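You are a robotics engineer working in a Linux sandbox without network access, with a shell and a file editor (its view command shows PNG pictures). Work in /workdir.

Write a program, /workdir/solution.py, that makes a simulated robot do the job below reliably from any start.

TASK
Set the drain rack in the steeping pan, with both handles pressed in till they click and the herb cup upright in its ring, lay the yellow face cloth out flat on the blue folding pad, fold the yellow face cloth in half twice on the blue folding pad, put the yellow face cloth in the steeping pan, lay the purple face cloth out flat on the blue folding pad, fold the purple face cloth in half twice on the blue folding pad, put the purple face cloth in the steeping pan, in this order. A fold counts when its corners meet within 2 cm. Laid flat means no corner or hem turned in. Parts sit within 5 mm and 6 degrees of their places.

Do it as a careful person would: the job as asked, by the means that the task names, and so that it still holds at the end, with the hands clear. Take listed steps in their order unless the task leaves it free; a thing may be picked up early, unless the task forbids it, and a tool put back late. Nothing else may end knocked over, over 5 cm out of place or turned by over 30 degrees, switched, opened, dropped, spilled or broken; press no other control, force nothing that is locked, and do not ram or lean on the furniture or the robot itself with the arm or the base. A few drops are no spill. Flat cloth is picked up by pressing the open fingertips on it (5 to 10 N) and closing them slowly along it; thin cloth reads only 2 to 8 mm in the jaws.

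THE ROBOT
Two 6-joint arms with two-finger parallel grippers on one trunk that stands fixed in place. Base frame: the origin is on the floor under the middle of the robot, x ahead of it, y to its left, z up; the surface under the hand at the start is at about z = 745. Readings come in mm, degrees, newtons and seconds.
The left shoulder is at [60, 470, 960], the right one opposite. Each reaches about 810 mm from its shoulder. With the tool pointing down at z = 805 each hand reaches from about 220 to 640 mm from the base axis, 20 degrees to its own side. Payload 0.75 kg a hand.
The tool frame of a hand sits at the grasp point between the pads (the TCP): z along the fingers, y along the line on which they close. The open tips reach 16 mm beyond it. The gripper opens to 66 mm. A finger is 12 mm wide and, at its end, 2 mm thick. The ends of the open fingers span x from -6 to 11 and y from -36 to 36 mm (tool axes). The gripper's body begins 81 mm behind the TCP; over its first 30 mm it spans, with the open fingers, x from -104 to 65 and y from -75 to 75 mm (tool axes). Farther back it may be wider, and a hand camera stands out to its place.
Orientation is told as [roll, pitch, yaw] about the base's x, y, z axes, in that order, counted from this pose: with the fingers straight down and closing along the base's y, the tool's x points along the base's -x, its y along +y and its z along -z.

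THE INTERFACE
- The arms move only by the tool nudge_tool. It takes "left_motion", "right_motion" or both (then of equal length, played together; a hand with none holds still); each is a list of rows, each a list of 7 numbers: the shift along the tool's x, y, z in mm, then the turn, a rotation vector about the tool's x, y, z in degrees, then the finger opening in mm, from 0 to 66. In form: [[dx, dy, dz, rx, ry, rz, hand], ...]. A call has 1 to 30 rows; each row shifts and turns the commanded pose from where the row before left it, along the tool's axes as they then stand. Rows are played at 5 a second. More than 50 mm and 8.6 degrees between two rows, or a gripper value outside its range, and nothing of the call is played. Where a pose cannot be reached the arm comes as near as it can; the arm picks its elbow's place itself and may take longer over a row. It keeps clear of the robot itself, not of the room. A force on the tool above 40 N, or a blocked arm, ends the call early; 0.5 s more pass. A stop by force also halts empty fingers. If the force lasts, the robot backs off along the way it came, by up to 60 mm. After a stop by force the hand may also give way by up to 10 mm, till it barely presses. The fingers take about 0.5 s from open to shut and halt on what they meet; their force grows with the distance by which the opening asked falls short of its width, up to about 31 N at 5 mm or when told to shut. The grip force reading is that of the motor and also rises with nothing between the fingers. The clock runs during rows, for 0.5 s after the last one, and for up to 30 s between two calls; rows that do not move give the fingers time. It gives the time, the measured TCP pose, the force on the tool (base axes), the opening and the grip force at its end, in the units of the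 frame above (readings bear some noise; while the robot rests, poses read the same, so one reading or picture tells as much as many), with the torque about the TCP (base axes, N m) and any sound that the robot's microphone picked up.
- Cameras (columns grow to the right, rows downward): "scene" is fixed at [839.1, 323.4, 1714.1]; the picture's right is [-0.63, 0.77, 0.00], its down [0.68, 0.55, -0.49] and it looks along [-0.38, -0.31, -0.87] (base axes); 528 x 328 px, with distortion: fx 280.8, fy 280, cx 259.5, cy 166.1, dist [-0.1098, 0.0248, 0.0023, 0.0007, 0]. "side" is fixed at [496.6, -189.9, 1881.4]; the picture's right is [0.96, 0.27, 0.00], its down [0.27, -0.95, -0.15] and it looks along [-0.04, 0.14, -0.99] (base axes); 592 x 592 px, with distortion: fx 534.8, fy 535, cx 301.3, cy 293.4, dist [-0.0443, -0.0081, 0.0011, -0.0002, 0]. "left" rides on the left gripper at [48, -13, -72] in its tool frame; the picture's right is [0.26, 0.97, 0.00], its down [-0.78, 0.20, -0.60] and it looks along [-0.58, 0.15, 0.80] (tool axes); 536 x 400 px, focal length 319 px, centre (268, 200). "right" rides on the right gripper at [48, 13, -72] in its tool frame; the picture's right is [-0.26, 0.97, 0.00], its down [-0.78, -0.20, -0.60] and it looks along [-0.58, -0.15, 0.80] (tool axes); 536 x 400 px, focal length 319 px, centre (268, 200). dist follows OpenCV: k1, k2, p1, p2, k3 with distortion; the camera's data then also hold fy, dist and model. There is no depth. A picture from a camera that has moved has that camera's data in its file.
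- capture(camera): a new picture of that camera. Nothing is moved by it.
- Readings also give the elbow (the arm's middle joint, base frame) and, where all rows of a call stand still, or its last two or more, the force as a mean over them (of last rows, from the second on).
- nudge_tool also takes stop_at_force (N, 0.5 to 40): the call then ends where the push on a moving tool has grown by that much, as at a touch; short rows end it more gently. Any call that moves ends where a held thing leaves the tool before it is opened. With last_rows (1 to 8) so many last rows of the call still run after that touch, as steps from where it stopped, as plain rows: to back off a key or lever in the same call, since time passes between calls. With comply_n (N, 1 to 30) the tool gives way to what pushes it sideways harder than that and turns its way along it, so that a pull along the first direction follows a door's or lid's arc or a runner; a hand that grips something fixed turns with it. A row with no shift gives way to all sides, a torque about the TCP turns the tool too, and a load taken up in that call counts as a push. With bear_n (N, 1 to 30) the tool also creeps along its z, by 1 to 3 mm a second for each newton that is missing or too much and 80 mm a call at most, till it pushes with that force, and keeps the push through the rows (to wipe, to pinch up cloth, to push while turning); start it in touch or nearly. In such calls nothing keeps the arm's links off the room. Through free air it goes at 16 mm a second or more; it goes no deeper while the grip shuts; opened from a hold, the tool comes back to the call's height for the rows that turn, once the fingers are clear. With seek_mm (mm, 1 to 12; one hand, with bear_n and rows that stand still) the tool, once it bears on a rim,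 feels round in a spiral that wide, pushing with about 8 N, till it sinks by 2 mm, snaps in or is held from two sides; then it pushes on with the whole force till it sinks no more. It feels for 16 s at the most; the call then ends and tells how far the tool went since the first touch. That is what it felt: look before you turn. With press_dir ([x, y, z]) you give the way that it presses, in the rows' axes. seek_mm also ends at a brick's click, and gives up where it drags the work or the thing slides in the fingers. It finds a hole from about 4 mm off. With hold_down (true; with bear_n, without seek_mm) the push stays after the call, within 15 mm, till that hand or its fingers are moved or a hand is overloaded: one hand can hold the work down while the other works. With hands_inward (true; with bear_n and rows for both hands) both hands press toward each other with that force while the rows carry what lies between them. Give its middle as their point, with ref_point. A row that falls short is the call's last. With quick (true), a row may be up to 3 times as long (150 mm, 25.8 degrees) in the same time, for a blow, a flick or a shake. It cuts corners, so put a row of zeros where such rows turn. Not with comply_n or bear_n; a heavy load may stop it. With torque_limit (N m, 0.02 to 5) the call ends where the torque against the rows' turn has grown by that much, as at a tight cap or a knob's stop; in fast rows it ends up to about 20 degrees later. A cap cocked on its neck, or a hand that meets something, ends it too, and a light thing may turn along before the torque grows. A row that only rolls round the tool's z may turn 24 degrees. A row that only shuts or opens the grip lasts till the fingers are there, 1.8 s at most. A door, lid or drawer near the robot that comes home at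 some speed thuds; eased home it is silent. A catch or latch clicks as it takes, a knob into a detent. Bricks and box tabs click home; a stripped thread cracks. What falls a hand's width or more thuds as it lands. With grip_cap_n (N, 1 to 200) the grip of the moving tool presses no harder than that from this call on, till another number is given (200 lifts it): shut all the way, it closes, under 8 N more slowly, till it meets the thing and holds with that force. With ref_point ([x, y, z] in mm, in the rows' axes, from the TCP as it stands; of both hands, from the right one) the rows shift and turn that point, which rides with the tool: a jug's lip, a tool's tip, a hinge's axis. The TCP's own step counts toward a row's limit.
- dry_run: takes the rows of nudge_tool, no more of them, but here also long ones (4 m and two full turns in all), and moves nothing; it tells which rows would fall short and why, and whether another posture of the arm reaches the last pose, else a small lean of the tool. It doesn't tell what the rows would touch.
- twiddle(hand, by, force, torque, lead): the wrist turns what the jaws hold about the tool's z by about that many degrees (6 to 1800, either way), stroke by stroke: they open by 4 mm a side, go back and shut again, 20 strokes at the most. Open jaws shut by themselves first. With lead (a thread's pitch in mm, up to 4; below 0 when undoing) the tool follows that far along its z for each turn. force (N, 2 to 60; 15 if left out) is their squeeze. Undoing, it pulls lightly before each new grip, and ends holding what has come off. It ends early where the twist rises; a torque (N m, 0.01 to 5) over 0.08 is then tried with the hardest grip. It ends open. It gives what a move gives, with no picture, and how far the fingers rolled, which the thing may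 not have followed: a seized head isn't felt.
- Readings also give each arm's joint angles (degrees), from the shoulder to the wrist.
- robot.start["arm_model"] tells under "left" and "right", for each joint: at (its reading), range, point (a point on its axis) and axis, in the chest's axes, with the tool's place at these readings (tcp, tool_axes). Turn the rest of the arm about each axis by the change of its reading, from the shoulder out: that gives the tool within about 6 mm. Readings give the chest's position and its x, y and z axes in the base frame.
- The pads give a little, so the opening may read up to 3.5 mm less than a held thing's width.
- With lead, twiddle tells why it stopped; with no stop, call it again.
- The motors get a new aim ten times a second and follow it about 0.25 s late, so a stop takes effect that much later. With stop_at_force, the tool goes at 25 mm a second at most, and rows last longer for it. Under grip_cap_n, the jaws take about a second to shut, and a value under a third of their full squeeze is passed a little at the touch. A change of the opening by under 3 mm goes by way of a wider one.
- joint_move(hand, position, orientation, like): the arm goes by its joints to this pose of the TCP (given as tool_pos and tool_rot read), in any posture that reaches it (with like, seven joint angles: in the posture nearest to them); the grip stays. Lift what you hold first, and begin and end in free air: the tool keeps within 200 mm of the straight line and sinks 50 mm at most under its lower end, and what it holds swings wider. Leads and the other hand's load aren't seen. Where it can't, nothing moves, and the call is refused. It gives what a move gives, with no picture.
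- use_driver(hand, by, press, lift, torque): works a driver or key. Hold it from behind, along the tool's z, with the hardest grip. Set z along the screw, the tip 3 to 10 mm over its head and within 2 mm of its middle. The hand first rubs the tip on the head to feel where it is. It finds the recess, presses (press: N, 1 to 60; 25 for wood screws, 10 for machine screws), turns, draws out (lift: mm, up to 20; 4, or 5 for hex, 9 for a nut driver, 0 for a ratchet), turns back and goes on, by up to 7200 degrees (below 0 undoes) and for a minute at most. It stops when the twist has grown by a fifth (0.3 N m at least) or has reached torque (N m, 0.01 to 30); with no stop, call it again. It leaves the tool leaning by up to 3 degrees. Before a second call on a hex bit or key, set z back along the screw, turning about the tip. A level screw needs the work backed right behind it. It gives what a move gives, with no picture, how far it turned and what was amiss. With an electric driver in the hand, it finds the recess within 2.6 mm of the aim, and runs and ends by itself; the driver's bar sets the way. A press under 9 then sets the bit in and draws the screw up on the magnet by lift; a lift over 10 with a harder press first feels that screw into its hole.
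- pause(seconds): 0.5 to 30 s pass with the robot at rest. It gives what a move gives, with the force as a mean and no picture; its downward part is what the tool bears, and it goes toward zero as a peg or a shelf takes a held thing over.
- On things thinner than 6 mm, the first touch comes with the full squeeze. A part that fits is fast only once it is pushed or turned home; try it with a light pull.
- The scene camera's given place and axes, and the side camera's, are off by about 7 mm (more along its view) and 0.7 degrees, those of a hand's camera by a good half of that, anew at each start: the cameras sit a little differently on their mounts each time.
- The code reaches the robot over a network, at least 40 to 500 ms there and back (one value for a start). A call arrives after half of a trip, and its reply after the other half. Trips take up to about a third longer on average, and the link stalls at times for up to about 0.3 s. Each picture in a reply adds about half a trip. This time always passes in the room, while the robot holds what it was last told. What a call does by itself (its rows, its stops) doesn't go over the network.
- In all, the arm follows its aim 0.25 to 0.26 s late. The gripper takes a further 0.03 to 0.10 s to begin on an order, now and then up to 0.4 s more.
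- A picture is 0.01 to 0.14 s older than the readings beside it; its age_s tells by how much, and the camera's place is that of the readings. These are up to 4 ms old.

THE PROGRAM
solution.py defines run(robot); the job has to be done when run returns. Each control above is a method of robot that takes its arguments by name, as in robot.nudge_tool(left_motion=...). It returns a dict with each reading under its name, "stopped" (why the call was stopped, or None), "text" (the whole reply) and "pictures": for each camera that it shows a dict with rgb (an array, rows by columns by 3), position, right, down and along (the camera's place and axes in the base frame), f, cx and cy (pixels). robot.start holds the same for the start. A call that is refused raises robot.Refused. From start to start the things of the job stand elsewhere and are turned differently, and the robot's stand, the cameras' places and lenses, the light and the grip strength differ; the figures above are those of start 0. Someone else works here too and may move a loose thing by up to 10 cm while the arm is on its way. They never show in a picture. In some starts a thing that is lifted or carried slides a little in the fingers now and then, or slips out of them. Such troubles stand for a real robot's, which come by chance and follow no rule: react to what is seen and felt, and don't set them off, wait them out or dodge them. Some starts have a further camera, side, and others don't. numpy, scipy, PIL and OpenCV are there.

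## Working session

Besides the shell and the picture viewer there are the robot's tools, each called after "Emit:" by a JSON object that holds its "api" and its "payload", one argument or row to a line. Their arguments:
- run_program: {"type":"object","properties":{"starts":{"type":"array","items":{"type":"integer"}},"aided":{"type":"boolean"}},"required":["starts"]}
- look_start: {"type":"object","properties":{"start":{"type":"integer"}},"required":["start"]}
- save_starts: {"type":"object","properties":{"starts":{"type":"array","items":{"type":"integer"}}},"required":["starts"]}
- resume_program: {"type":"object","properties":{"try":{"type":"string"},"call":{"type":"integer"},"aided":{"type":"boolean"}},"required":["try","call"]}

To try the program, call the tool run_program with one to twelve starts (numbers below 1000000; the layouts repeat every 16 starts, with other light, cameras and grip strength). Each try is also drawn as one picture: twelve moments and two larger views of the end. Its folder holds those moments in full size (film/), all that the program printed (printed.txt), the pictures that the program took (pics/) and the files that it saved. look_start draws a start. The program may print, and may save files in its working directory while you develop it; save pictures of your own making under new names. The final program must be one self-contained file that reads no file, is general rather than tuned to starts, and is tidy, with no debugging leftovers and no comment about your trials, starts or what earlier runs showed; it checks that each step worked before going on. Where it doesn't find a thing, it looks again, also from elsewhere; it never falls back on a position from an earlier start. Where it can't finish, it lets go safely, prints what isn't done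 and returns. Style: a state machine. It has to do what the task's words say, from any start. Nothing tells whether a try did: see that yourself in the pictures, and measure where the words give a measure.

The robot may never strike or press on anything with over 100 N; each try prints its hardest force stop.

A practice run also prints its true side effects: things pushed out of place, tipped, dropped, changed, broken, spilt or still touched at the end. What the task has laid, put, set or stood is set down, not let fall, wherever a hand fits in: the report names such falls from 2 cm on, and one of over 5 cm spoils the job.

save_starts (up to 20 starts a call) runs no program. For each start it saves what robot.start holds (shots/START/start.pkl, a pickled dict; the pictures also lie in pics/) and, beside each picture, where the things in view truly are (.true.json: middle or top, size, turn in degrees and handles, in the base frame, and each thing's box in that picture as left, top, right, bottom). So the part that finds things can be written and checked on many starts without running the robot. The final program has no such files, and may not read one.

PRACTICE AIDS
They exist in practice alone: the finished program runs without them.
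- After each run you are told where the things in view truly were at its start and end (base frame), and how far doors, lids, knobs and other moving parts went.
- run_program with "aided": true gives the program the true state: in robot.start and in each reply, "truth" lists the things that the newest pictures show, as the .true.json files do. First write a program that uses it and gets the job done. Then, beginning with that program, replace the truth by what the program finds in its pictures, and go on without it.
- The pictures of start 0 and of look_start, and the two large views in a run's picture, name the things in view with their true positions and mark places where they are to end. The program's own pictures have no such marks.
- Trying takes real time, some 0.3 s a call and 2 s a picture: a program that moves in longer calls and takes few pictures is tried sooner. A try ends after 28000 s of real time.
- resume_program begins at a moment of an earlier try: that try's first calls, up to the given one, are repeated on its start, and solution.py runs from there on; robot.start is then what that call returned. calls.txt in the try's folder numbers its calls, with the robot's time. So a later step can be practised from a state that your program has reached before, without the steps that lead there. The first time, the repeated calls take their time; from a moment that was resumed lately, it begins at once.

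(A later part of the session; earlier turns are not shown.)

```bash
cd /workdir; cat src/10_base.py src/25_body.py
```

```text
import copy
import itertools
import math

import cv2
import numpy as np
from scipy import ndimage
from scipy.optimize import least_squares
from scipy.spatial.transform import Rotation

UP = np.array([0.0, 0.0, 1.0])
FINGERS_DOWN = np.diag([-1.0, 1.0, -1.0])


# ---------------------------------------------------------------- geometry

def vec(*values):
    return np.array(values, float)


def norm(v):
    return float(np.linalg.norm(v))


def unit(v):
    v = np.asarray(v, float)
    return v / max(norm(v), 1e-9)


def level(point, z):
    return vec(point[0], point[1], z)


def heading(degrees):
    return vec(math.cos(math.radians(degrees)), math.sin(math.radians(degrees)), 0.0)


def bearing(v):
    return math.degrees(math.atan2(v[1], v[0]))


def wrap(degrees, period=360.0):
    return (degrees + period / 2) % period - period / 2


def turn(rotvec_degrees):
    return cv2.Rodrigues(np.radians(np.asarray(rotvec_degrees, float)))[0]


def rotvec(matrix):
    return Rotation.from_matrix(matrix).as_rotvec(degrees=True)


class Pose:
    """A rigid placement: position p in mm, and axes in the columns of R."""

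    def __init__(self, p, R):
        self.p = np.array(p, float)
        self.R = np.array(R, float)

    def __matmul__(self, other):
        return Pose(self.p + self.R @ other.p, self.R @ other.R)

    def inverse(self):
        return Pose(-self.R.T @ self.p, self.R.T)

    def apply(self, points):
        return np.asarray(points, float) @ self.R.T + self.p

    def shifted(self, shift):
        return Pose(self.p + shift, self.R)

    def toward(self, other, share):
        return Pose(self.p + share * (other.p - self.p), turn(share * rotvec(other.R @ self.R.T)) @ self.R)


WORLD = Pose(np.zeros(3), np.eye(3))


def tilted(azimuth, lean):
    """Tool axes with the fingers leant from straight down toward an azimuth, closing level across it."""
    return turn(UP * azimuth) @ turn([0, -lean, 0]) @ FINGERS_DOWN


def angle_about(axis, a, b):
    return math.degrees(math.atan2(np.cross(a, b) @ axis, a @ b))


class Picture:
    """An image with its lens and the pose of its camera (x right, y down, z along)."""

    def __init__(self, data):
        self.rgb = np.ascontiguousarray(data["rgb"], np.uint8)
        axes = np.column_stack([data["right"], data["down"], data["along"]])
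        self.pose = Pose(data["position"], Rotation.from_matrix(axes).as_matrix())
        self.K = np.array([[data["f"], 0, data["cx"] - 0.5], [0, data.get("fy", data["f"]), data["cy"] - 0.5], [0, 0, 1]])
        self.dist = np.array(data.get("dist", np.zeros(5)), float)

    def project(self, points, pose=None):
        pose = pose or self.pose
        q = (np.asarray(points, float) - pose.p) @ pose.R
        xy = q[..., :2] / np.maximum(q[..., 2:], 1.0)
        if self.dist.any():
            k1, k2, p1, p2, k3 = self.dist
            x, y = xy[..., 0], xy[..., 1]
            r2 = np.minimum(x * x + y * y, 2.0)
            gain = 1 + r2 * (k1 + r2 * (k2 + r2 * k3))
            xy = np.stack([x * gain + 2 * p1 * x * y + p2 * (r2 + 2 * x * x),
                           y * gain + p1 * (r2 + 2 * y * y) + 2 * p2 * x * y], -1)
        return xy * np.diag(self.K)[:2] + self.K[:2, 2]

    def rays(self, pixels):
        pixels = np.asarray(pixels, float)
        xy = cv2.undistortPoints(pixels.reshape(-1, 1, 2), self.K, self.dist).reshape(pixels.shape)
        return np.concatenate([xy, np.ones(pixels.shape[:-1] + (1,))], -1) @ self.pose.R.T

    def at_height(self, pixels, z):
        rays = self.rays(pixels)
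        return self.pose.p + rays * ((z - self.pose.p[2]) / np.minimum(rays[..., 2], -1e-3))[..., None]


# ---------------------------------------------------------------- moving

OPEN = 66.0
FINGER_TIP = vec(7.7, 33.4, 17.0)
TIP_MIDDLE = vec(3.5, 0.0, 16.5)
FRICTION = vec(0.18, 1.15, 0.62, 0.2, 0.33, 0.28)
LONGEST = 582.0


class Hand:
    """One arm: what it reads, what it was told, and where it truly is."""

    def __init__(self, side, start):
        self.side = side
        self.sign = 1 if side == "left" else -1
        self.shoulder = vec(*start["arm_model"][side]["point"][1]) + start["chest position"]
        self.errors = np.zeros(len(ERROR_SPREAD))
        self.friction = FRICTION.copy()
        self.droop = vec(0, -0.25, -0.1, 0, 0.05, 0)
        self.way = np.zeros(6)
        self.take(start)
        self.command = self.reading
        self.mount = self.reading.inverse() @ Picture(start["pictures"][side]).pose
        self.asked = min(self.opening, OPEN)
        self.goal = self.pose

    def take(self, reply):
        angles = Rotation.from_euler("xyz", reply[self.side + "_tool_rot"], degrees=True)
        self.reading = Pose(reply[self.side + "_tool_pos"], angles.as_matrix() @ FINGERS_DOWN)
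        self.opening = float(reply[self.side + "_opening"])
        self.force = vec(*reply.get(self.side + "_mean force", reply[self.side + "_ft_force"]))

    @property
    def pose(self):
        return true_tool(self.shoulder, self.reading, self.errors)

    def reading_for(self, pose):
        reading = pose
        for _ in range(4):
            found = true_tool(self.shoulder, reading, self.errors)
            reading = Pose(reading.p + pose.p - found.p, pose.R @ found.R.T @ reading.R)
        return reading

    def stretch(self, pose):
        """How far the wrist would be from the shoulder."""
        return norm(pose.p - HAND_LENGTH * pose.R[:, 2] - self.shoulder)

    def margin(self, pose):
        """How far a pose lies inside what the arm does with ease, in mm or degrees; below zero it lies outside."""
        points, axes = arm_frames(self.shoulder, pose)
        bend = angle_about(axes[4], axes[3], axes[5])
        return min(LONGEST - self.stretch(pose), norm((points[3] - self.shoulder)[:2]) - 150, bend - 20, 118 - bend,
                   120 - abs(angle_about(axes[3], axes[1], axes[4])), 160 - abs(angle_about(axes[5], axes[4], pose.R[:, 1])))

    def balls(self, pose=None):
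        """Rows of centre and radius that together enclose the arm."""
        pose = pose or self.pose
        shoulder, _, elbow, wrist = arm_frames(self.shoulder, pose)[0][:4]
        links = np.vstack([np.linspace(shoulder, elbow, 8), np.linspace(elbow, wrist, 8), np.linspace(wrist, pose.p, 7)[:4]])
        half = self.opening / 2
        gripper = np.array([(2, side * (half + flare), z, radius) for side in (-1, 1)
                            for flare, z, radius in ((1, 11, 9), (7, 0, 12), (12, -15, 17), (17, -35, 24), (10, -65, 36))]
                           + [(48, 0, -72, 36), (-70, 0, -96, 42), (0, 45, -96, 42), (0, -45, -96, 42)])
        return np.vstack([np.column_stack([links, np.full(len(links), 52.0)]),
                          np.column_stack([pose.apply(gripper[:, :3]), gripper[:, 3]])])

    @property
    def tips(self):
        return self.pose.apply(TIP_MIDDLE)

    def within_reach(self, pose):
        """The pose, drawn level toward the shoulder as far as the arm is too short for it."""
        wrist = pose.p - HAND_LENGTH * pose.R[:, 2] - self.shoulder
        excess = norm(wrist[:2]) - math.sqrt(max((LONGEST + 3) ** 2 - wrist[2] ** 2, 0))
        return pose.shifted(-max(excess, 0) * unit(wrist * (1, 1, 0)))

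    def between(self, a, b, count):
        """Poses from one to another; the tool swings about the upright the way that its wrist can go."""
        facings = [bearing(np.cross(pose.R[:, 1], UP)) for pose in (a, b)]
        outward = [bearing(pose.p - self.shoulder) for pose in (a, b)]
        swing = wrap(facings[1] - outward[1]) - wrap(facings[0] - outward[0]) + wrap(outward[1] - outward[0])
        unswung = Pose(b.p, turn(-UP * swing) @ b.R)
        poses = [(a.toward(unswung, share), share) for share in np.linspace(0, 1, count + 1)[1:]]
        return [Pose(pose.p, turn(UP * swing * share) @ pose.R) for pose, share in poses]

    def row_to(self, command, opening):
        step = self.command.inverse() @ command
        shift, spin = step.p, rotvec(step.R)
        shift, spin = shift * min(1, 49.5 / max(norm(shift), 1)), spin * min(1, 8.5 / max(norm(spin), 1))
        self.command = self.command @ Pose(shift, turn(spin))
        self.asked = float(np.clip(opening, 0, OPEN))
        return [*map(float, shift), *map(float, spin), self.asked]

    def commands(self, poses, ease):
        """Commands that lead each joint by its friction, and at last let it rest where it is wanted."""
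        result, before = [], self.reading
        for pose in poses:
            wanted = self.reading_for(pose)
            steps = joint_steps(self.shoulder, before, wanted)
            if np.abs(steps).max() > 0.02 or not result:
                self.way = np.clip(steps / 0.08, -1, 1)
            result.append(swung(self.shoulder, wanted, self.droop + self.friction * self.way))
            before = wanted
        self.goal = poses[-1]
        return result + ([result[-1], swung(self.shoulder, before, self.droop)] if ease else [])

    def learn(self):
        """After a free move, correct each joint's lead by what it fell short."""
        short = np.clip(joint_steps(self.shoulder, self.reading, self.reading_for(self.goal)), -1, 1)
        self.droop = np.clip(self.droop + 0.4 * short, -2.5, 2.5)
        self.friction = np.clip(self.friction + 0.3 * short * self.way, 0.3 * FRICTION, 2 * FRICTION)

    def aim(self, point, lean, toward=0.0, twist=0.0):
        """Tool axes at a point: leant away from the shoulder, that lean swung by toward, the tool turned by twist."""
        outward = bearing(point - self.shoulder)
        return turn(heading(outward + toward + 90) * -lean) @ turn(UP * (outward + twist)) @ FINGERS_DOWN

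    def viewpoint(self, point, distance, lean=0.0, toward=0.0, twist=0.0):
        """A pose from which the camera sees a point between the fingertips, leant more if the arm is too short."""
        sight = unit(TIP_MIDDLE - self.mount.p)
        while True:
            R = self.aim(point, lean, toward, twist)
            pose = Pose(point - R @ (self.mount.p + sight * distance), R)
            if self.stretch(pose) < LONGEST - 10 or lean > 60:
                return pose
            lean, toward = lean + 2, toward * 0.95


class Body:
    """Both arms and the cameras."""

    def __init__(self, robot):
        self.robot = robot
        self.left, self.right = Hand("left", robot.start), Hand("right", robot.start)
        self.hands = (self.left, self.right)
        self.fixed = [name for name in ("scene", "side") if name in robot.start["pictures"]]
        self.heard = ""

    def gap(self, poses):
        """The room left between the arms when they take these poses."""
        a, b = (hand.balls(poses.get(hand)) for hand in self.hands)
        return float((np.linalg.norm(a[:, None, :3] - b[:, :3], axis=2) - a[:, 3:] - b[:, 3]).min())

    def other(self, hand):
        return self.right if hand is self.left else self.left

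    def play(self, rows, **options):
        """Play rows for each hand named; tells why they were stopped, if they were."""
        for first in range(0, len(next(iter(rows.values()))), 30):
            motions = {hand.side + "_motion": part[first:first + 30] for hand, part in rows.items()}
            reply = self.robot.nudge_tool(**motions, **options)
            self.heard += reply["text"]
            for hand in self.hands:
                hand.take(reply)
                if hand.side + " hand out of reach" in reply["text"]:
                    hand.command = swung(hand.shoulder, hand.reading, hand.droop + 0.5 * hand.friction * hand.way)
                    hand.goal = hand.pose
            if reply["stopped"]:
                for hand in rows:
                    hand.command, hand.goal = hand.reading, hand.pose
                return reply["stopped"]
        return None

    def travel(self, ways, speed=170.0, spin=30.0, opening=None, ease=True, free=True, **options):
        """Lead each hand through its poses; the hands keep in step."""
        starts = {hand: hand.pose for hand in ways}
        tracks = {hand: [] for hand in ways}
        for leg in range(max(map(len, ways.values()))):
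            ends = {hand: way[min(leg, len(way) - 1)] for hand, way in ways.items()}
            seconds = 0.2
            for hand in ways:
                first = hand.between(starts[hand], ends[hand], 4)[0]
                seconds = max(seconds, 4 * norm(first.p - starts[hand].p) / speed,
                              4 * norm(rotvec(first.R @ starts[hand].R.T)) / spin)
            for hand in ways:
                tracks[hand] += map(hand.within_reach, hand.between(starts[hand], ends[hand], math.ceil(5 * seconds)))
            starts = ends
        rows = {hand: [hand.row_to(command, hand.asked if opening is None else opening)
                       for command in hand.commands(track, ease)] for hand, track in tracks.items()}
        stopped = self.play(rows, **options)
        if ease and free and not stopped:
            for hand in ways:
                hand.learn()
        return stopped

    def go(self, hand, *poses, **options):
        return self.travel({hand: poses}, **options)

    def settle(self, goals, within=1.0, tries=3):
        """Repeat the last bit of a free move until the hands are where they should be."""
        for _ in range(tries):
            off = {hand: [pose] for hand, pose in goals.items() if norm((hand.pose.p - pose.p) * (1, 1, 0.3)) > within}
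            if not off:
                break
            self.travel(off)

    def reset(self, hand, pose):
        """Go to a pose in free air by the joints, which also tells the command exactly."""
        command = hand.reading_for(pose)
        angles = Rotation.from_matrix(command.R @ FINGERS_DOWN).as_euler("xyz", degrees=True)
        reply = self.robot.joint_move(hand=hand.side, position=command.p.tolist(), orientation=angles.tolist())
        for each in self.hands:
            each.take(reply)
        hand.command, hand.goal = (hand.reading, hand.pose) if reply["stopped"] else (command, pose)

    def grip(self, hands, opening, seconds=0.2, **options):
        count = max(1, round(5 * seconds))
        return self.play({hand: [hand.row_to(hand.command, width) for width in np.linspace(hand.asked, opening, count + 1)[1:]]
                          for hand in hands}, **options)

    def look(self, source):
        """A new picture from a hand or a fixed camera, placed in the true frame."""
        if isinstance(source, str):
            picture = Picture(self.robot.capture(camera=source)["pictures"][source])
            picture.tool = None
        else:
            picture = Picture(self.robot.capture(camera=source.side)["pictures"][source.side])
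            source.reading = picture.reading = picture.pose @ source.mount.inverse()
            picture.tool, picture.opening = source.pose, source.opening
            picture.pose = picture.tool @ true_mount(source.mount, source.errors)
        picture.balls = np.vstack([hand.balls() for hand in self.hands if hand is not source])
        return picture
```

```bash
cd /workdir; cat src/60_assembly.py src/50_grasp.py
```

```text
# ---------------------------------------------------------------- the rack, its handles and the cup

PIN_LENGTH, RING_DEPTH = 18.0, 12.0
SEATED_TOP = UP * (HANDLE_LENGTH - PIN_LENGTH)
KNOB_MIDDLE = UP * -9.0
CARRY_Z = 852.0
PECKS = np.array([(0, 0), (0, 0), (0, 2), (0, -2), (2.5, 0), (-2.5, 0), (2.5, 2.5), (-2.5, -2.5), (2.5, -2.5), (-2.5, 2.5),
                  (5, 0), (-5, 0)]) @ np.eye(2, 3)
DIP = ((9, 4, -5, -10, 52), (9, 4, -5, -10, 31), (9, 4, 2, -10, 30), (9, 2, 1.5, -8, 18), (9, 0, 0, 3, 12),
       (3, 0, 0, 2, 6), (0, 0, 0, 0, -3))
SURVEY_POINTS = ((330, -500), (330, -330), (350, -170), (370, 0), (520, -200), (520, -500))


class Setback(Exception):
    """A step did not work; the state machine looks again and retries."""


class Part:
    """What the hand needs to know of an upright round part."""

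    def __init__(self, name, field, profiles, length, width, depth, press):
        self.name, self.field, self.profiles = name, field, profiles
        self.length, self.width, self.depth, self.press = length, width, depth, press

    def fit(self, pictures, top, reach):
        """The place of its top when it stands upright near a place, and how clearly it shows."""
        pose, score = fit_round([(picture, WORLD) for picture in pictures], self.field, self.profiles[:1],
                                Pose(top, np.eye(3)), (*reach, 0, 0))
        return pose.p, score

    def in_hand(self, pictures, held):
        """Its pose in the hand: the one given, unless the pictures show that it has slid or swung."""
        views = [(picture, picture.tool) for picture in pictures]
        same = fit_round(views, self.field, self.profiles, held, (1.5, 1, 1.5, 1.5, 2))[1]
        other, score = fit_round(views, self.field, self.profiles, held, (8, 1.5, 10, 2, 45))
        return other if score > 1.15 * same + 0.02 else held


HANDLE = Part("handle", blackness, (KNOB, *SHANK), HANDLE_LENGTH, 28.0, PIN_LENGTH, 18.0)
HERB_CUP = Part("herb cup", greenness, (CUP,), CUP_HEIGHT, 36.0, RING_DEPTH, 2.0)


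class Assembly:
    """Sets the rack in the pan and fits its parts, all with the right hand."""

    def __init__(self, body, rack):
        self.body, self.hand = body, body.right
        self.rack, self.pan, self.cup, self.knobs = rack, None, None, []
        self.seated, self.in_pan = [False, False], False
        self.ring_votes, self.decoys, self.taken_at = [], [], None

    def see_rack(self, picture, trust=5.0):
        seen = locate_rack(picture, self.rack.p[2], self.rack, trust)
        if seen is not None:
            self.rack = turned_like(seen, self.rack)
            self.ring_votes.append([ring_relief(picture, pose) for pose in (self.rack, self.rack @ HALF_TURN)])
        return seen is not None

    def rack_stays(self, picture):
        """False if the holes that a near picture shows are not where the rack was seen."""
        seen = locate_rack(picture, self.rack.p[2], self.rack, 1000)
        return seen is None or np.abs(turned_like(seen, self.rack).apply(SOCKETS) - self.rack.apply(SOCKETS)).max(1).min() < 4

    def ring(self):
        here, there = np.nanmedian(np.vstack([self.ring_votes, np.zeros(2)]), 0)
        return (self.rack if here > there else self.rack @ HALF_TURN).apply(RING)

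    def seat_of(self, index):
        return self.rack.apply(SOCKETS[index] + SEATED_TOP)

    def sits_in_pan(self):
        return norm((self.rack.p - self.pan.p)[:2]) < 12 and self.rack.p[2] < PAD_Z + 4 and self.rack.R[2, 2] > 0.9994

    def posts(self, *but):
        """Everything that stands up from the bench, except at the places given."""
        posts = [(*top, 14) for top in self.knobs + [self.seat_of(i) for i in (0, 1) if self.seated[i]]]
        posts += [(*self.rack.apply(socket), 11) for socket in SOCKETS]
        posts += [(*self.cup, 18)] if self.cup is not None else []
        posts = [post for post in posts if all(norm(post[:2] - place[:2]) > 15 for place in but)]
        return posts + [(*point, 5) for point in self.pan.apply(rectangle(RIM_INNER + 4, RIM_Z - PAD_Z, 8)[0])]

    def view(self, point, distance=340.0, lean=-10.0, twist=0.0):
        hand = self.hand
        if hand.pose.p[2] < 900:
            self.body.go(hand, hand.pose.shifted(UP * (910 - hand.pose.p[2])), ease=False)
        self.body.go(hand, hand.viewpoint(point, distance, lean, 0, twist), speed=200, spin=36)
        return self.body.look(hand)

    def survey(self, shift=vec(0, 0)):
        """Look over the bench for the rack, the pan, the cup and the loose handles."""
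        pictures = [self.view(vec(*(shift + point), 790)) for point in SURVEY_POINTS]
        if not any([self.see_rack(picture) for picture in pictures]):
            raise Setback("the rack was not seen")
        pan, clearness = spot_pan(pictures)
        if clearness < 0.25:
            raise Setback("the pan was not seen")
        self.pan = fit_pan(pictures, pan)[0]
        (cup, score), = spot_uprights(pictures, greenness, 18, 797, 1)
        self.cup = vec(*cup[:2], TABLE_Z + CUP_HEIGHT) if score > 0.35 else None
        self.knobs = [level(place, TABLE_Z + HANDLE_LENGTH + 2) for place, score in spot_uprights(pictures, blackness, 14, 805, 8)
                      if score > 0.5 and (np.abs(self.rack.inverse().apply(place)[:2]) > RACK_HALF).any()
                      and all(norm((place - decoy)[:2]) > 10 for decoy in self.decoys[-3:])]
        self.knobs = self.knobs[:self.seated.count(False)]

    def take(self, part, top, target):
        """Pick a part up for a place; gives its top's pose in the hand, and the azimuth for that place."""
        body, hand, opening = self.body, self.hand, part.width + 22
        posts = self.posts(top, target)
        pictures = [self.view(top, 210, -18)]
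        rough, (top, score) = top, part.fit(pictures, top, (12, 12, 0))
        if score < 0.25:
            self.decoys.append(rough)
            raise Setback(f"the {part.name} is no longer where it was seen")
        lean, take, put = plan_transfer(hand, top + KNOB_MIDDLE, target + KNOB_MIDDLE, opening, posts)
        R = tilted(take, lean)
        body.go(hand, gripping(top + UP * 60, R), gripping(top + UP * 28, R), opening=opening, speed=130)
        for stage in range(2):
            pictures.append(body.look(hand))
            top = part.fit(pictures, top, (3, 3, 3.5 - stage))[0]
            if part.fit(pictures[-1:], top, (1, 1, 0))[1] < 0.2:
                raise Setback(f"the {part.name} was moved")
            if stage == 0:
                body.go(hand, gripping(top + KNOB_MIDDLE, R), speed=60)
                body.settle({hand: gripping(top + KNOB_MIDDLE, R)})
        body.grip([hand], 0, 1.0)
        if abs(hand.opening - part.width + 1.5) > 4:
            raise Setback(f"the {part.name} was missed")
        self.taken_at = hand.pose
        held = hand.pose.inverse() @ Pose(top, turn(UP * take))
        held.p[1] = 0
        return held, put

    def carry(self, part, *poses, **options):
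        """Move with a part in the hand; a stop by force is tried once more, since a stretched arm reads its own friction."""
        stopped = self.body.go(self.hand, *poses, **options)
        if stopped and self.hand.opening > part.width - 7 and "left the tool" not in stopped:
            ahead = int(np.argmin([norm(pose.p - self.hand.pose.p) for pose in poses]))
            stopped = self.body.go(self.hand, *poses[ahead:], **dict(options, speed=50, spin=14))
        if stopped or self.hand.opening < part.width - 7:
            raise Setback(f"the {part.name} slipped or met something")

    def let_go(self):
        """After a setback: put back what the hand still holds, open, and rise."""
        body, hand = self.body, self.hand
        if self.taken_at is not None:
            body.grip([hand], 0, 0.4)
            if hand.opening > 15:
                high = max(hand.pose.p[2], self.taken_at.p[2] + 85)
                body.go(hand, *[Pose(vec(*pose.p[:2], high), pose.R) for pose in (hand.pose, self.taken_at)], speed=100)
                body.go(hand, self.taken_at, speed=50, free=False)
        self.release(max(hand.opening, 28))

    def release(self, width):
        self.taken_at = None
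        self.body.grip([self.hand], width + 20, 0.6)
        self.body.go(self.hand, self.hand.pose.shifted(UP * 60), speed=100)

    def insert(self, part, held, azimuth, mouth):
        """Set the foot of the part in the hand into an opening of the rack."""
        body, hand = self.body, self.hand

        def over(height, aside=np.zeros(3)):
            upright = Pose(mouth() + UP * (part.length + height), turn(UP * azimuth))
            return upright.shifted(upright.R @ aside) @ held.inverse()

        def sunk():
            return over(0).p[2] - hand.pose.p[2]

        def lookout():
            sight = hand.mount.p + 330 * unit(TIP_MIDDLE - hand.mount.p)
            point = self.rack.p - over(0).R @ sight
            return Pose(level(point, max(point[2], over(CARRY_Z - mouth()[2]).p[2])), over(0).R)

        self.carry(part, Pose(level(hand.pose.p, lookout().p[2]), hand.pose.R), lookout(), speed=130)
        pictures = [body.look(hand)]
        self.see_rack(pictures[0])
        self.carry(part, over(CARRY_Z - mouth()[2]), over(25), speed=110)
        body.heard = ""
        for aside in PECKS:
            pictures = [pictures[-1], body.look(hand)]
            if not self.rack_stays(pictures[-1]):
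                raise Setback("the rack was moved")
            held = part.in_hand(pictures, held)
            self.carry(part, over(8, aside), speed=60, spin=14)
            body.settle({hand: over(8, aside)})
            body.go(hand, over(-10, aside), speed=18, free=False, ease=False)
            if 1.8 < sunk() < 6:
                body.go(hand, *[over(-11, aside + vec(0, side, 0)) for side in (2, -2, 0)], speed=8, free=False, ease=False)
            if sunk() >= 6:
                break
            self.carry(part, over(40), speed=60)
            pictures.append(body.look(hand))
            self.carry(part, over(18), speed=60)
        else:
            raise Setback(f"the {part.name} did not find its hole")
        for lead in np.arange(min(part.press, 6), part.press + 1, 4):
            body.go(hand, over(-part.depth - lead, aside), speed=25, free=False, ease=False)
            if "snap" in body.heard:
                break
        body.go(hand, hand.pose, free=False)
        self.release(part.width)

    def press_on(self, top):
        """Push a knob down with the shut fingertips."""
        body, hand = self.body, self.hand
        R = hand.pose.R
        body.go(hand, Pose(top + UP * 15 - R @ TIP_MIDDLE, R), opening=0)
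        for lead in (8, 14, 19):
            body.go(hand, Pose(top - UP * lead - R @ TIP_MIDDLE, R), speed=25, free=False, ease=False)
            if "snap" in body.heard:
                break
        body.go(hand, hand.pose.shifted(UP * 70), opening=OPEN)

    def fit_handle(self):
        if not self.knobs:
            raise Setback("no loose handle was seen")
        index = min((i for i in (0, 1) if not self.seated[i]), key=lambda i: norm(self.seat_of(i) - self.hand.shoulder))
        self.knobs.sort(key=lambda top: norm(top - self.rack.p))
        self.seat_handle(index, *self.take(HANDLE, self.knobs.pop(0), self.seat_of(index)))

    def seat_handle(self, index, held, azimuth):
        self.insert(HANDLE, held, azimuth, lambda: self.rack.apply(SOCKETS[index]))
        if "snap" not in self.body.heard:
            self.press_on(self.seat_of(index))
        if "snap" not in self.body.heard:
            raise Setback("the handle did not click")
        self.seated[index] = True

    def fit_cup(self):
        if self.cup is None:
            raise Setback("the herb cup was not seen")
        self.insert(HERB_CUP, *self.take(HERB_CUP, self.cup, self.ring() + UP * (CUP_HEIGHT - RING_DEPTH)), self.ring)
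        self.cup = self.ring() + UP * (CUP_HEIGHT - RING_DEPTH)

    def plan_carry(self, index):
        """A grasp on a seated handle that closes along the rack, in the rack's frame, and the rack's pose in the pan."""
        hand, knob = self.hand, SOCKETS[index] + SEATED_TOP + KNOB_MIDDLE
        posts = self.posts(self.seat_of(index))
        plans = []
        for home in (self.pan, self.pan @ HALF_TURN):
            for azimuth in (0, 180):
                for skew in (-10, 0, 10):
                    for lean in range(-10, 56, 5):
                        grasp = gripping(knob, tilted(azimuth + skew, lean))
                        score = merit(hand, self.rack @ grasp, 48, posts, 10) + merit(hand, home @ grasp, 48, posts, 90)
                        plans.append((score - 0.1 * abs(lean) - 0.5 * abs(skew), len(plans), grasp, home))
        return max(plans)[2:]

    def set_rack(self):
        """Carry the rack by one handle, and dip it into the pan far corner first."""
        body, hand, index = self.body, self.hand, self.seated.index(True)
        views = [self.view(self.pan.apply(vec(0, along, 40)), 330, -20, twist) for along, twist in ((-50, 20), (50, -20))]
        self.pan, clearness = fit_pan(views, self.pan)
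        if clearness < 0.2:
            raise Setback("the pan is no longer where it was seen")
        if not self.see_rack(self.view((self.rack.p + self.seat_of(index)) / 2, 300, 0)):
            raise Setback("the rack is no longer where it was seen")
        grasp, home = self.plan_carry(index)
        body.go(hand, (self.rack @ grasp).shifted(UP * 100), (self.rack @ grasp).shifted(UP * 30), opening=48)
        knob, score = HANDLE.fit([body.look(hand)], self.seat_of(index), (5, 5, 0))
        if score < 0.3:
            raise Setback("the rack was moved")
        self.rack = self.rack.shifted(knob - self.seat_of(index))
        body.go(hand, self.rack @ grasp, speed=60)
        body.settle({hand: self.rack @ grasp})
        body.grip([hand], 0, 1.0)
        self.taken_at, grasp = hand.pose, self.rack.inverse() @ hand.pose
        body.heard = ""
        self.carry(HANDLE, hand.pose.shifted(UP * 25), speed=30, ease=False)
        if "pop" not in body.heard:
            raised = Pose(level(self.rack.p, PAD_Z + 85), turn(UP * bearing(self.rack.R[:, 0])))
            self.carry(HANDLE, raised @ grasp, home.shifted(UP * 85) @ grasp, speed=90, spin=22)
        if "pop" in body.heard:
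            self.seated[index], azimuth = False, bearing(np.cross(self.taken_at.R[:, 1], UP))
            self.seat_handle(index, self.taken_at.inverse() @ Pose(self.seat_of(index), turn(UP * azimuth)), azimuth)
            raise Setback("the handle came out of the rack and was pressed in again")
        self.rack = hand.pose @ grasp.inverse()
        knob = self.seat_of(index)
        if self.see_rack(body.look(hand), trust=100) and norm(self.seat_of(index) - knob) < 9:
            self.rack = self.rack.shifted((knob - self.seat_of(index)) * (0.5, 0.5, 1))
            grasp = self.rack.inverse() @ hand.pose
        far, way = 1 - 2 * index, []
        corner = vec(RACK_HALF[0], far * RACK_HALF[1], 6)
        for pitch, roll, aside, ahead, height in DIP:
            R = turn([-far * pitch, 0, 0]) @ turn([0, roll, 0])
            way.append(home @ Pose(corner + vec(aside, far * ahead, height) - R @ corner, R) @ grasp)
        self.carry(HANDLE, way[0], speed=70, spin=14)
        self.carry(HANDLE, *way[1:], speed=30, spin=7, free=False, ease=False)
        self.rack = hand.pose @ grasp.inverse()
        self.release(HANDLE.width)
        if not self.see_rack(self.view(self.rack.p, 300, -15)) or not self.sits_in_pan():
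            raise Setback("the rack does not sit in the pan")
        self.pan, self.in_pan = self.rack, True


# ---------------------------------------------------------------- choosing a grasp

PADS = vec(2.5, 0.0, 6.5)
HAND_BODY = np.array([(x, y, -81) for x in (-104, -60, 0, 65) for y in (-75, -35, 0, 35, 75)]
                     + [(x, y, -62) for x in (35, 65) for y in (-35, 0, 35)], float)
FINGER_BODY = np.array([(x * widen, flare * part, z) for x in (-6, 11) for part in (0, 0.5, 1)
                        for z, flare, widen in ((17, 3, 1), (8, 10, 1.1), (0, 17, 1.2), (-15, 28, 1.5), (-40, 40, 2))])


def gripping(point, R):
    return Pose(point - R @ PADS, R)


def clearance(pose, opening, posts):
    """The least distance of the hand from the table and from posts given as (x, y, top, radius)."""
    fingers = FINGER_BODY + vec(0, opening / 2, 0)
    points = pose.apply(np.vstack([HAND_BODY, fingers, fingers * (1, -1, 1)]))
    posts = np.reshape(posts, (-1, 4))
    gaps = np.maximum(np.linalg.norm(points[:, None, :2] - posts[:, :2], axis=2) - posts[:, 3], points[:, 2:] - posts[:, 2])
    return min(gaps.min(initial=99), points[:, 2].min() - PAD_Z - PLATE_Z)


def merit(hand, pose, opening, posts, rise=30.0):
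    """How well a pose suits: clear of things, within reach also a little higher, and not twisted far."""
    margin = min(hand.margin(pose), hand.margin(pose.shifted(UP * rise)))
    twist = abs(wrap(bearing(np.cross(pose.R[:, 1], UP)) - bearing(pose.p - hand.shoulder)))
    room = clearance(pose, opening, posts)
    strain = max(hand.stretch(pose.shifted(UP * rise)) - 540, 0)
    return min(room, 14) + 3 * min(room - 4, 0) + 4 * min(margin, 0) - 0.04 * twist - 0.15 * strain


def best_azimuth(hand, point, lean, opening, posts):
    outward = bearing(point - hand.shoulder)
    return max((merit(hand, gripping(point, tilted(azimuth, lean)), opening, posts), azimuth)
               for azimuth in outward + np.arange(-120, 121, 10.0))


def plan_transfer(hand, source, target, opening, posts):
    """One lean and two azimuths for taking an upright thing at one place and setting it at another."""
    plans = []
    for lean in range(0, 51, 5):
        (first, take), (second, put) = (best_azimuth(hand, point, lean, opening, posts) for point in (source, target))
        plans.append((first + second - 0.3 * abs(lean - 15), lean, take, put))
    return max(plans)[1:]
```

```bash
cd /workdir; cat exp/hook.py exp/ch.py exp/c8.py tmp/r1.py
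```

```text
import pickle, time, json, os, sys
_LOG=open('dev.log','w',buffering=1)
def say(*a):
    print(*[np.round(x,1).tolist() if isinstance(x,(np.ndarray,float,np.floating)) else x for x in a],file=_LOG)
class Spy:
    def __init__(self,robot):
        self._r=robot; self.start=robot.start; self.Refused=robot.Refused; self.n=0; self.last=robot.start; self.t0=time.time()
    def __getattr__(self,name):
        def f(**kw):
            r=getattr(self._r,name)(**kw); self.n+=1
            if 'clock' in r: self.last=r
            self.truth=r.get('truth',getattr(self,'truth',None))
            extra=[l for l in r['text'].split('\n') if l!=r.get('stopped') and not l.startswith(('left_','right_','chest','clock','right joints','left joints','taken','stops so far'))]
            if extra or r.get('stopped'): say('   #',self.n,name,r.get('clock'),r.get('stopped'),extra)
            return r
        return f
_look=Body.look; _np=[0]
def _look2(self,source,tag=''):
    p=_look(self,source); _np[0]+=1; p.n=self.robot.n
    os.makedirs('P',exist_ok=True)
    d=dict(rgb=cv2.imencode('.png',p.rgb)[1],p=p.pose.p,R=p.pose.R,K=p.K,dist=p.dist,cam=source if isinstance(source,str) else source.side,tag=tag or getattr(self,'tag',''),truth=self.robot.truth,balls=p.balls,
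           hands={h.side:dict(p=h.pose.p,R=h.pose.R,rp=h.reading.p,rR=h.reading.R,opening=h.opening,errors=h.errors,mp=h.mount.p,mR=h.mount.R) for h in self.hands},clock=self.robot.last['clock'],real=time.time()-self.robot.t0)
    pickle.dump(d,open('P/%04d.pkl'%self.robot.n,'wb'))
    return p
Body.look=_look2
def things(b,name): return [t for t in (b.robot.truth or b.robot.start['truth']) if t['name']==name]
def show(b,h,tag=''):
    say(f'[{b.robot.n}] t={b.robot.last["clock"]} real={time.time()-b.robot.t0:.0f}',tag,h.side,'pos',h.pose.p,'err',h.pose.p-h.goal.p,'F',h.force,'open',h.opening,'ff',b.robot.last[h.side+'_finger_force'])
def full_calib(b):
    for h in b.hands: b.reset(h,parked(h))
    rack=Pose(rough_pad(b.look('scene')),np.eye(3)); S=[]
    for h in (b.right,b.left):
        s,rack=gather_sights(b,h,rack); S+=s; b.go(h,parked(h),speed=200,spin=36)
    t=time.time(); ok=calibrate(b.hands,S); rack=S[-1][1].pose@S[-1][2]; say('calib',ok,len(S),time.time()-t,rack.p,rotvec(rack.R))
    rel=np.array([[ring_relief(p,p.pose@r),ring_relief(p,p.pose@r@HALF_TURN)] for _,p,r in S]); say((rel*100).round().T)
    for h in b.hands: say(h.errors)
    b.sights=S
    return rack if np.nanmedian(rel[:,0])>np.nanmedian(rel[:,1]) else rack@HALF_TURN
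def cloth(b,k):
    return sorted(things(b,'face cloth'),key=lambda t:t['centre'][0])[k]
def tip_pose(point,R): return Pose(point-R@TIP_MIDDLE,R)
def brief(b,names=('drain rack','lifting handle','herb cup','steeping pan')):
    say('   T',' | '.join(f"{t['name'][:6]} {[int(x) for x in t['centre']]} y{t['yaw']:.0f} t{t['tilt']}" for t in (b.robot.truth or []) if t['name'] in names))
def traced(cls,*names):
    for n in names:
        def mk(f,n):
            def g(self,*a,**k):
                b=getattr(self,'body',self); old=getattr(b,'tag',''); b.tag=n; say(f'> {n} [{b.robot.n}] t={b.robot.last["clock"]} real={time.time()-b.robot.t0:.0f}')
                try: return f(self,*a,**k)
                except Setback as e: say('SETBACK',n,e); raise
                finally: b.tag=old
            return g
        setattr(cls,n,mk(getattr(cls,n),n))
def logged(name,fmt=lambda r:r):
    f=globals()[name]
    def g(*a,**k):
        r=f(*a,**k); x=fmt(r); say('   ',name,*(x if isinstance(x,tuple) else (x,))); return r
    globals()[name]=g
def assemble(b,rack):
    A=Assembly(b,rack)
    for _,p,r in b.sights: A.see_rack(p)
    fresh=False; bad=0
    for k in range(10):
        try:
            if not fresh: A.survey(); fresh=True; say(*A.knobs,A.cup,A.pan.p)
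            if not any(A.seated): A.fit_handle()
            elif not A.in_pan: A.set_rack(); say('rack',A.rack.p,rotvec(A.rack.R),'pan',A.pan.p,rotvec(A.pan.R))
            elif not all(A.seated): A.fit_handle()
            else: A.fit_cup(); break
        except Setback as e:
            fresh=False; A.let_go(); bad+=1
            if bad>2: break
    return A
def start_no(): return int(os.getcwd().split('start')[-1])
def tcloth(b,k,cam=None):
    """truth of yellow (0) / purple (1)"""
    if cam: b.look(cam,'truth')
    T=things(b,'face cloth')
    if not hasattr(b,'home'): b.home=[np.array(t['centre']) for t in b.robot.start['truth'] if t['name']=='face cloth']
    if len(T)==2:
        b.home=[np.array(t['centre']) for t in T]; return T[k]
    T=[t for t in T if norm(np.array(t['centre'])-b.home[1-k])>3]
    return T[0] if T else None
def tsay(b,k,cam=None,tag=''):
    t=tcloth(b,k,cam)
    if t is None: say('  C none'); return None
    c=np.array(t['own_corners'])
    say('  C',tag,c.astype(int).tolist(),'sides',np.linalg.norm(c-np.roll(c,-1,0),axis=1).astype(int).tolist(),'open',str(t['lies_open']),'top',t['top_z'])
    return c

def resumed(robot,run):
    """Body for a resumed try: calibration from the earlier run's last picture"""
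    import glob
    n=start_no(); s=pickle.load(open(f'/workdir/shots/{n}/start.pkl','rb'))
    now=robot.start; spy=Spy(robot); spy.start=dict(s,truth=pickle.load(open(sorted(glob.glob(f'/workdir/runs/{run}_start{n}/P/*.pkl'))[0],'rb'))['truth'])
    b=Body(spy); spy.last=now
    e=pickle.load(open(sorted(glob.glob(f'/workdir/runs/{run}_start{n}/P/*.pkl'))[-1],'rb'))
    r=robot.pause(seconds=0.5); spy.last=r
    for h in b.hands:
        h.errors=e['hands'][h.side]['errors']; h.take(r); h.command=h.reading; h.asked=OPEN if h.opening>20 else 0; h.goal=h.pose
    return b

def gap(b):
    A,B=b.left.balls(),b.right.balls()
    return float((np.linalg.norm(A[:,None,:3]-B[None,:,:3],axis=2)-A[:,None,3]-B[None,:,3]).min())
def quiet_assembly(robot):
    traced(Assembly,'survey','fit_handle','set_rack','fit_cup')
    f=Part.in_hand
    def g(self,P,held):
        r=f(self,P,held)
        if r is not held: d=held.inverse()@r; say('   slid',d.p,rotvec(d.R))
        return r
    Part.in_hand=g
    b=Body(Spy(robot)); rack=full_calib(b); A=assemble(b,rack); A.view(A.pan.p); brief(b)
    for h in b.hands: b.reset(h,parked(h))
    say('ASSEMBLED',b.robot.n)
    return b,A
import traceback
traced(Laundry,'hang','spread','fold_once','fold_twice','stow','recover','pull_free')
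K={'yellow':0,'purple':1}
REC=[{}]
def rec(**k):
    REC[-1].update(k); pickle.dump(REC,open('rec.pkl','wb'))
def truth(W,tag,cam=None):
    b=W.body
    if cam: b.look(cam,tag)
    c=tsay(b,K[W.colour],None,tag); rec(**{tag:c,tag+'_n':b.robot.n}); return c
_pinch=Laundry.pinch
def pinch2(self,*plans):
    b=self.body; self.pressed={}
    try: _pinch(self,*plans)
    finally:
        for p in plans:
            h=p.hand
            if h in self.pressed: 
                say('  P',h.side[0],*(('corner',p.corner.point[:2].astype(int),int(p.corner.angle),'neat',int(10*p.corner.neatness),'hem',int(p.over_hem),'rel',int(wrap(p.azimuth+90-bearing(p.corner.outward),180)),'tab',int(p.tab)) if isinstance(p,CornerPinch) else ('scoop','skew',getattr(p,'skew',0),'roll',getattr(p,'roll',0))),'spot',p.spot[:2],'az',int(p.azimuth),'span',int(p.span),'lean',p.lean,'off',self.pressed[h][0],'F',self.pressed[h][1].round(),'shut',self.shut_at[h]-p.spot,'jaw',h.opening)
                if b.tag in('fold_once','fold_twice','stow'): rec(**{b.tag+'_P'+h.side[0]:dict(skew=getattr(p,'skew',0),roll=getattr(p,'roll',0),shut=self.shut_at[h],spot=p.spot,jaw=h.opening,F=self.pressed[h][1],off=self.pressed[h][0])})
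        if b.tag in('fold_once','fold_twice','stow'): truth(self,b.tag+'_pinched',plans[0].hand)
Laundry.pinch=pinch2
_lg=Laundry.let_go
def lg2(self,hands,*a):
    b=self.body
    if b.tag in('fold_once','fold_twice','stow','spread'):
        for h in hands:
            tilt=int(np.degrees(np.arccos(-h.pose.R[2,2])))
            say('  E',h.side[0],h.tips,'err',h.pose.p-h.goal.p,'F',h.force.round(),'way',int(norm(hands[h][0])),'tilt',tilt,h.opening)
            if b.tag!='spread': rec(**{b.tag+'_E'+h.side[0]:dict(tips=h.tips,err=h.pose.p-h.goal.p,tilt=tilt,jaw=h.opening)}); b.look(h,b.tag+' end')
        if b.tag!='spread': truth(self,b.tag+'_held')
    _lg(self,hands,*a)
Laundry.let_go=lg2
_find=Swatch.find
def find2(self,P,g,ax):
    r=_find(self,P,g,ax); say('  SW',round(self.score,2),r); REC[-1].setdefault('sw',[]).append((self.score,r,g))
    if CUR[0].body.tag=='fold_twice': truth(CUR[0],'mid')
    return r
Swatch.find=find2
CUR=[None]
_insp=Laundry.inspect
def insp2(W):
    CUR[0]=W; b=W.body; p=_insp(W); q=p.quad()
    say(f'I [{b.robot.n}]',b.tag or '-','area',int(100*p.area/SIDE**2),'flat',p.lies_flat(),'unseen',len(p.unseen),q and [c.point[:2].astype(int).tolist() for c in q],q and [int(10*c.neatness) for c in q]); tsay(b,K[W.colour])
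    return p
Laundry.inspect=insp2
def spread_of(c):
    D=np.linalg.norm(c[:,None,:2]-c[None,:,:2],axis=2); return int(D.max())
def insp(W,tag):
    b=W.body; b.tag=tag
    try: p=W.inspect()
    finally: b.tag=''
    t=tcloth(b,K[W.colour]); q=p.quad()
    rec(**{tag:t and np.array(t['own_corners']),tag+'_n':b.robot.n,tag+'_q':q and np.array([c.point for c in q]),tag+'_area':p.area/SIDE**2,tag+'_t':t})
    return p
def attempt(W,f,*a):
    try: f(*a); return True
    except Setback as e: W.recover(); return False
CHOICES=dict(f1_high=(16,19,22),f1_rise=(40,55),f1_aside=(-8,-12),f2_roll=(26,32,38),f2_high=(26,32),f2_share=(.3,.45),f2_rise=(45,60),st_share=(.25,.4),st_roll=(21,27),mode=((24,24),(5,5),(-20,5),(-20,24)))
def cycle(W,dice):
    b=W.body; v={k:c[dice.integers(len(c))] for k,c in CHOICES.items()}; v['st_carry'],v['st_lay']=v.pop('mode'); W.__dict__.update(v)
    REC.append(dict(v=v,colour=W.colour,start=start_no(),pad=W.pad.p,t0=time.time()-b.robot.t0)); say('== cloth',W.colour,v)
    for m in range(12):
        try: insp(W,'open')
        except Setback as e: say('SB',e); continue
        if W.laid_out(): break
        attempt(W,W.work_open)
    else: say('NOT FLAT'); return False
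    say('FLAT after',m); rec(moves=m)
    if not attempt(W,W.fold_once): return False
    insp(W,'fold1'); g=W.first_gaps(); say('  GAPS',g); rec(gaps=g,flat=[c for c in W.corners])
    if g is None or np.abs(g[:,0]).max()>22: return False
    if not attempt(W,W.fold_twice): return False
    insp(W,'fold2'); g=W.second_gap(); say('  GAP2',g); rec(gap2=g,stack=getattr(W,'stack',None),axes=W.axes)
    if g>40: return False
    rec(other0=np.array((tcloth(b,1-K[W.colour],b.fixed[-1]) or {}).get('own_corners',0)))
    if not attempt(W,W.stow): return False
    insp(W,'stowed'); h=b.right; b.go(h,h.viewpoint(W.shelf.p,260,-15),speed=200,spin=36); b.look(h,'close3')
    rec(other1=np.array((tcloth(b,1-K[W.colour],b.fixed[-1]) or {}).get('own_corners',0)),shelf=W.shelf.p); brief(b)
    return True
def run(robot):
    try:
        b,A=quiet_assembly(robot); b.tag=''
        rough=rough_pad(b.look('scene'))
        b.travel({h:[h.viewpoint(rough,520,12)] for h in b.hands},speed=220,spin=38,opening=OPEN)
        pad=find_pad([b.look(h) for h in b.hands]); say('pad',pad and pad.p); pad=pad or Pose(rough,np.eye(3))
        dice=np.random.default_rng(start_no()); now=lambda:time.time()-b.robot.t0
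        for colour,below,until in(('yellow',0,1650),('purple',24,2650)):
            W=Laundry(b,pad,colour,Pose(level(A.rack.p,PAD_Z+PLATE_Z+below),A.rack.R),A.posts())
            while now()<3100:
                try: done=cycle(W,dice)
                except Setback as e: say('SB',e); W.recover(); done=False
                except Exception: say(traceback.format_exc()[-500:]); W.recover(); done=False
                if now()>until and (done or colour=='purple'): break
                W.start_over()
    except Exception: say(traceback.format_exc()[-700:])
import pickle,glob,re,sys,numpy as np
I=lambda v:str(np.round(v).astype(int).tolist()).replace(' ','')
def recs(*runs):
  for run in runs:
    for f in sorted(glob.glob(f'/workdir/runs/{run}_start*/rec.pkl'),key=lambda f:int(re.search(r'start(\d+)',f)[1])):
        for D in pickle.load(open(f,'rb'))[1:]:
            D['dir']=f.split('/')[-2]
            if D.get('moves') is not None and D.get('open') is not None:
                c=D['open']; far=np.argsort(-c[:,0])[:2]; near=np.argsort(c[:,0])[:2]
                ix=[near[np.argmin(c[near,1])],far[np.argmin(c[far,1])],far[np.argmax(c[far,1])],near[np.argmax(c[near,1])]]
                for k,v in list(D.items()):
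                    if isinstance(v,np.ndarray) and v.shape==(4,3) and not k.endswith('_q') and not k.startswith('other'): D[k]=v[ix]
                D['off']=np.append(np.median((D['open']-D['open_q'])[:,:2],0),0)
            yield D
def sp(c): return int(np.linalg.norm(c[:,None,:2]-c[None,:,:2],axis=2).max())
if __name__=='__main__':
  for D in recs(*sys.argv[1:]):
    v=D['v']; s=f"{D['start']}{D['colour'][0]} m{D.get('moves')}"
    if D.get('fold1') is not None and 'off' in D:
        o,f,h=D['open'],D['fold1'],D['fold_once_held']; s+=f" h{v['f1_high']} r{v['f1_rise']} a{v['f1_aside']}"
        for k,(side,b,t) in enumerate((('r',0,1),('l',3,2))):
            P,E=D['fold_once_P'+side],D['fold_once_E'+side]; tip=E['tips']+D['off']
            s+=f" |{side} sk{P['skew']:<2} j{P['jaw']:.0f} sl{f[b,0]-o[b,0]:+.0f} land{f[t,0]-tip[0]:+.0f} e{I((f[t]-f[b])[:2])}"+(f" m{I(D['gaps'][k])}" if D.get('gaps') is not None else ' m-')
    print(s)
```

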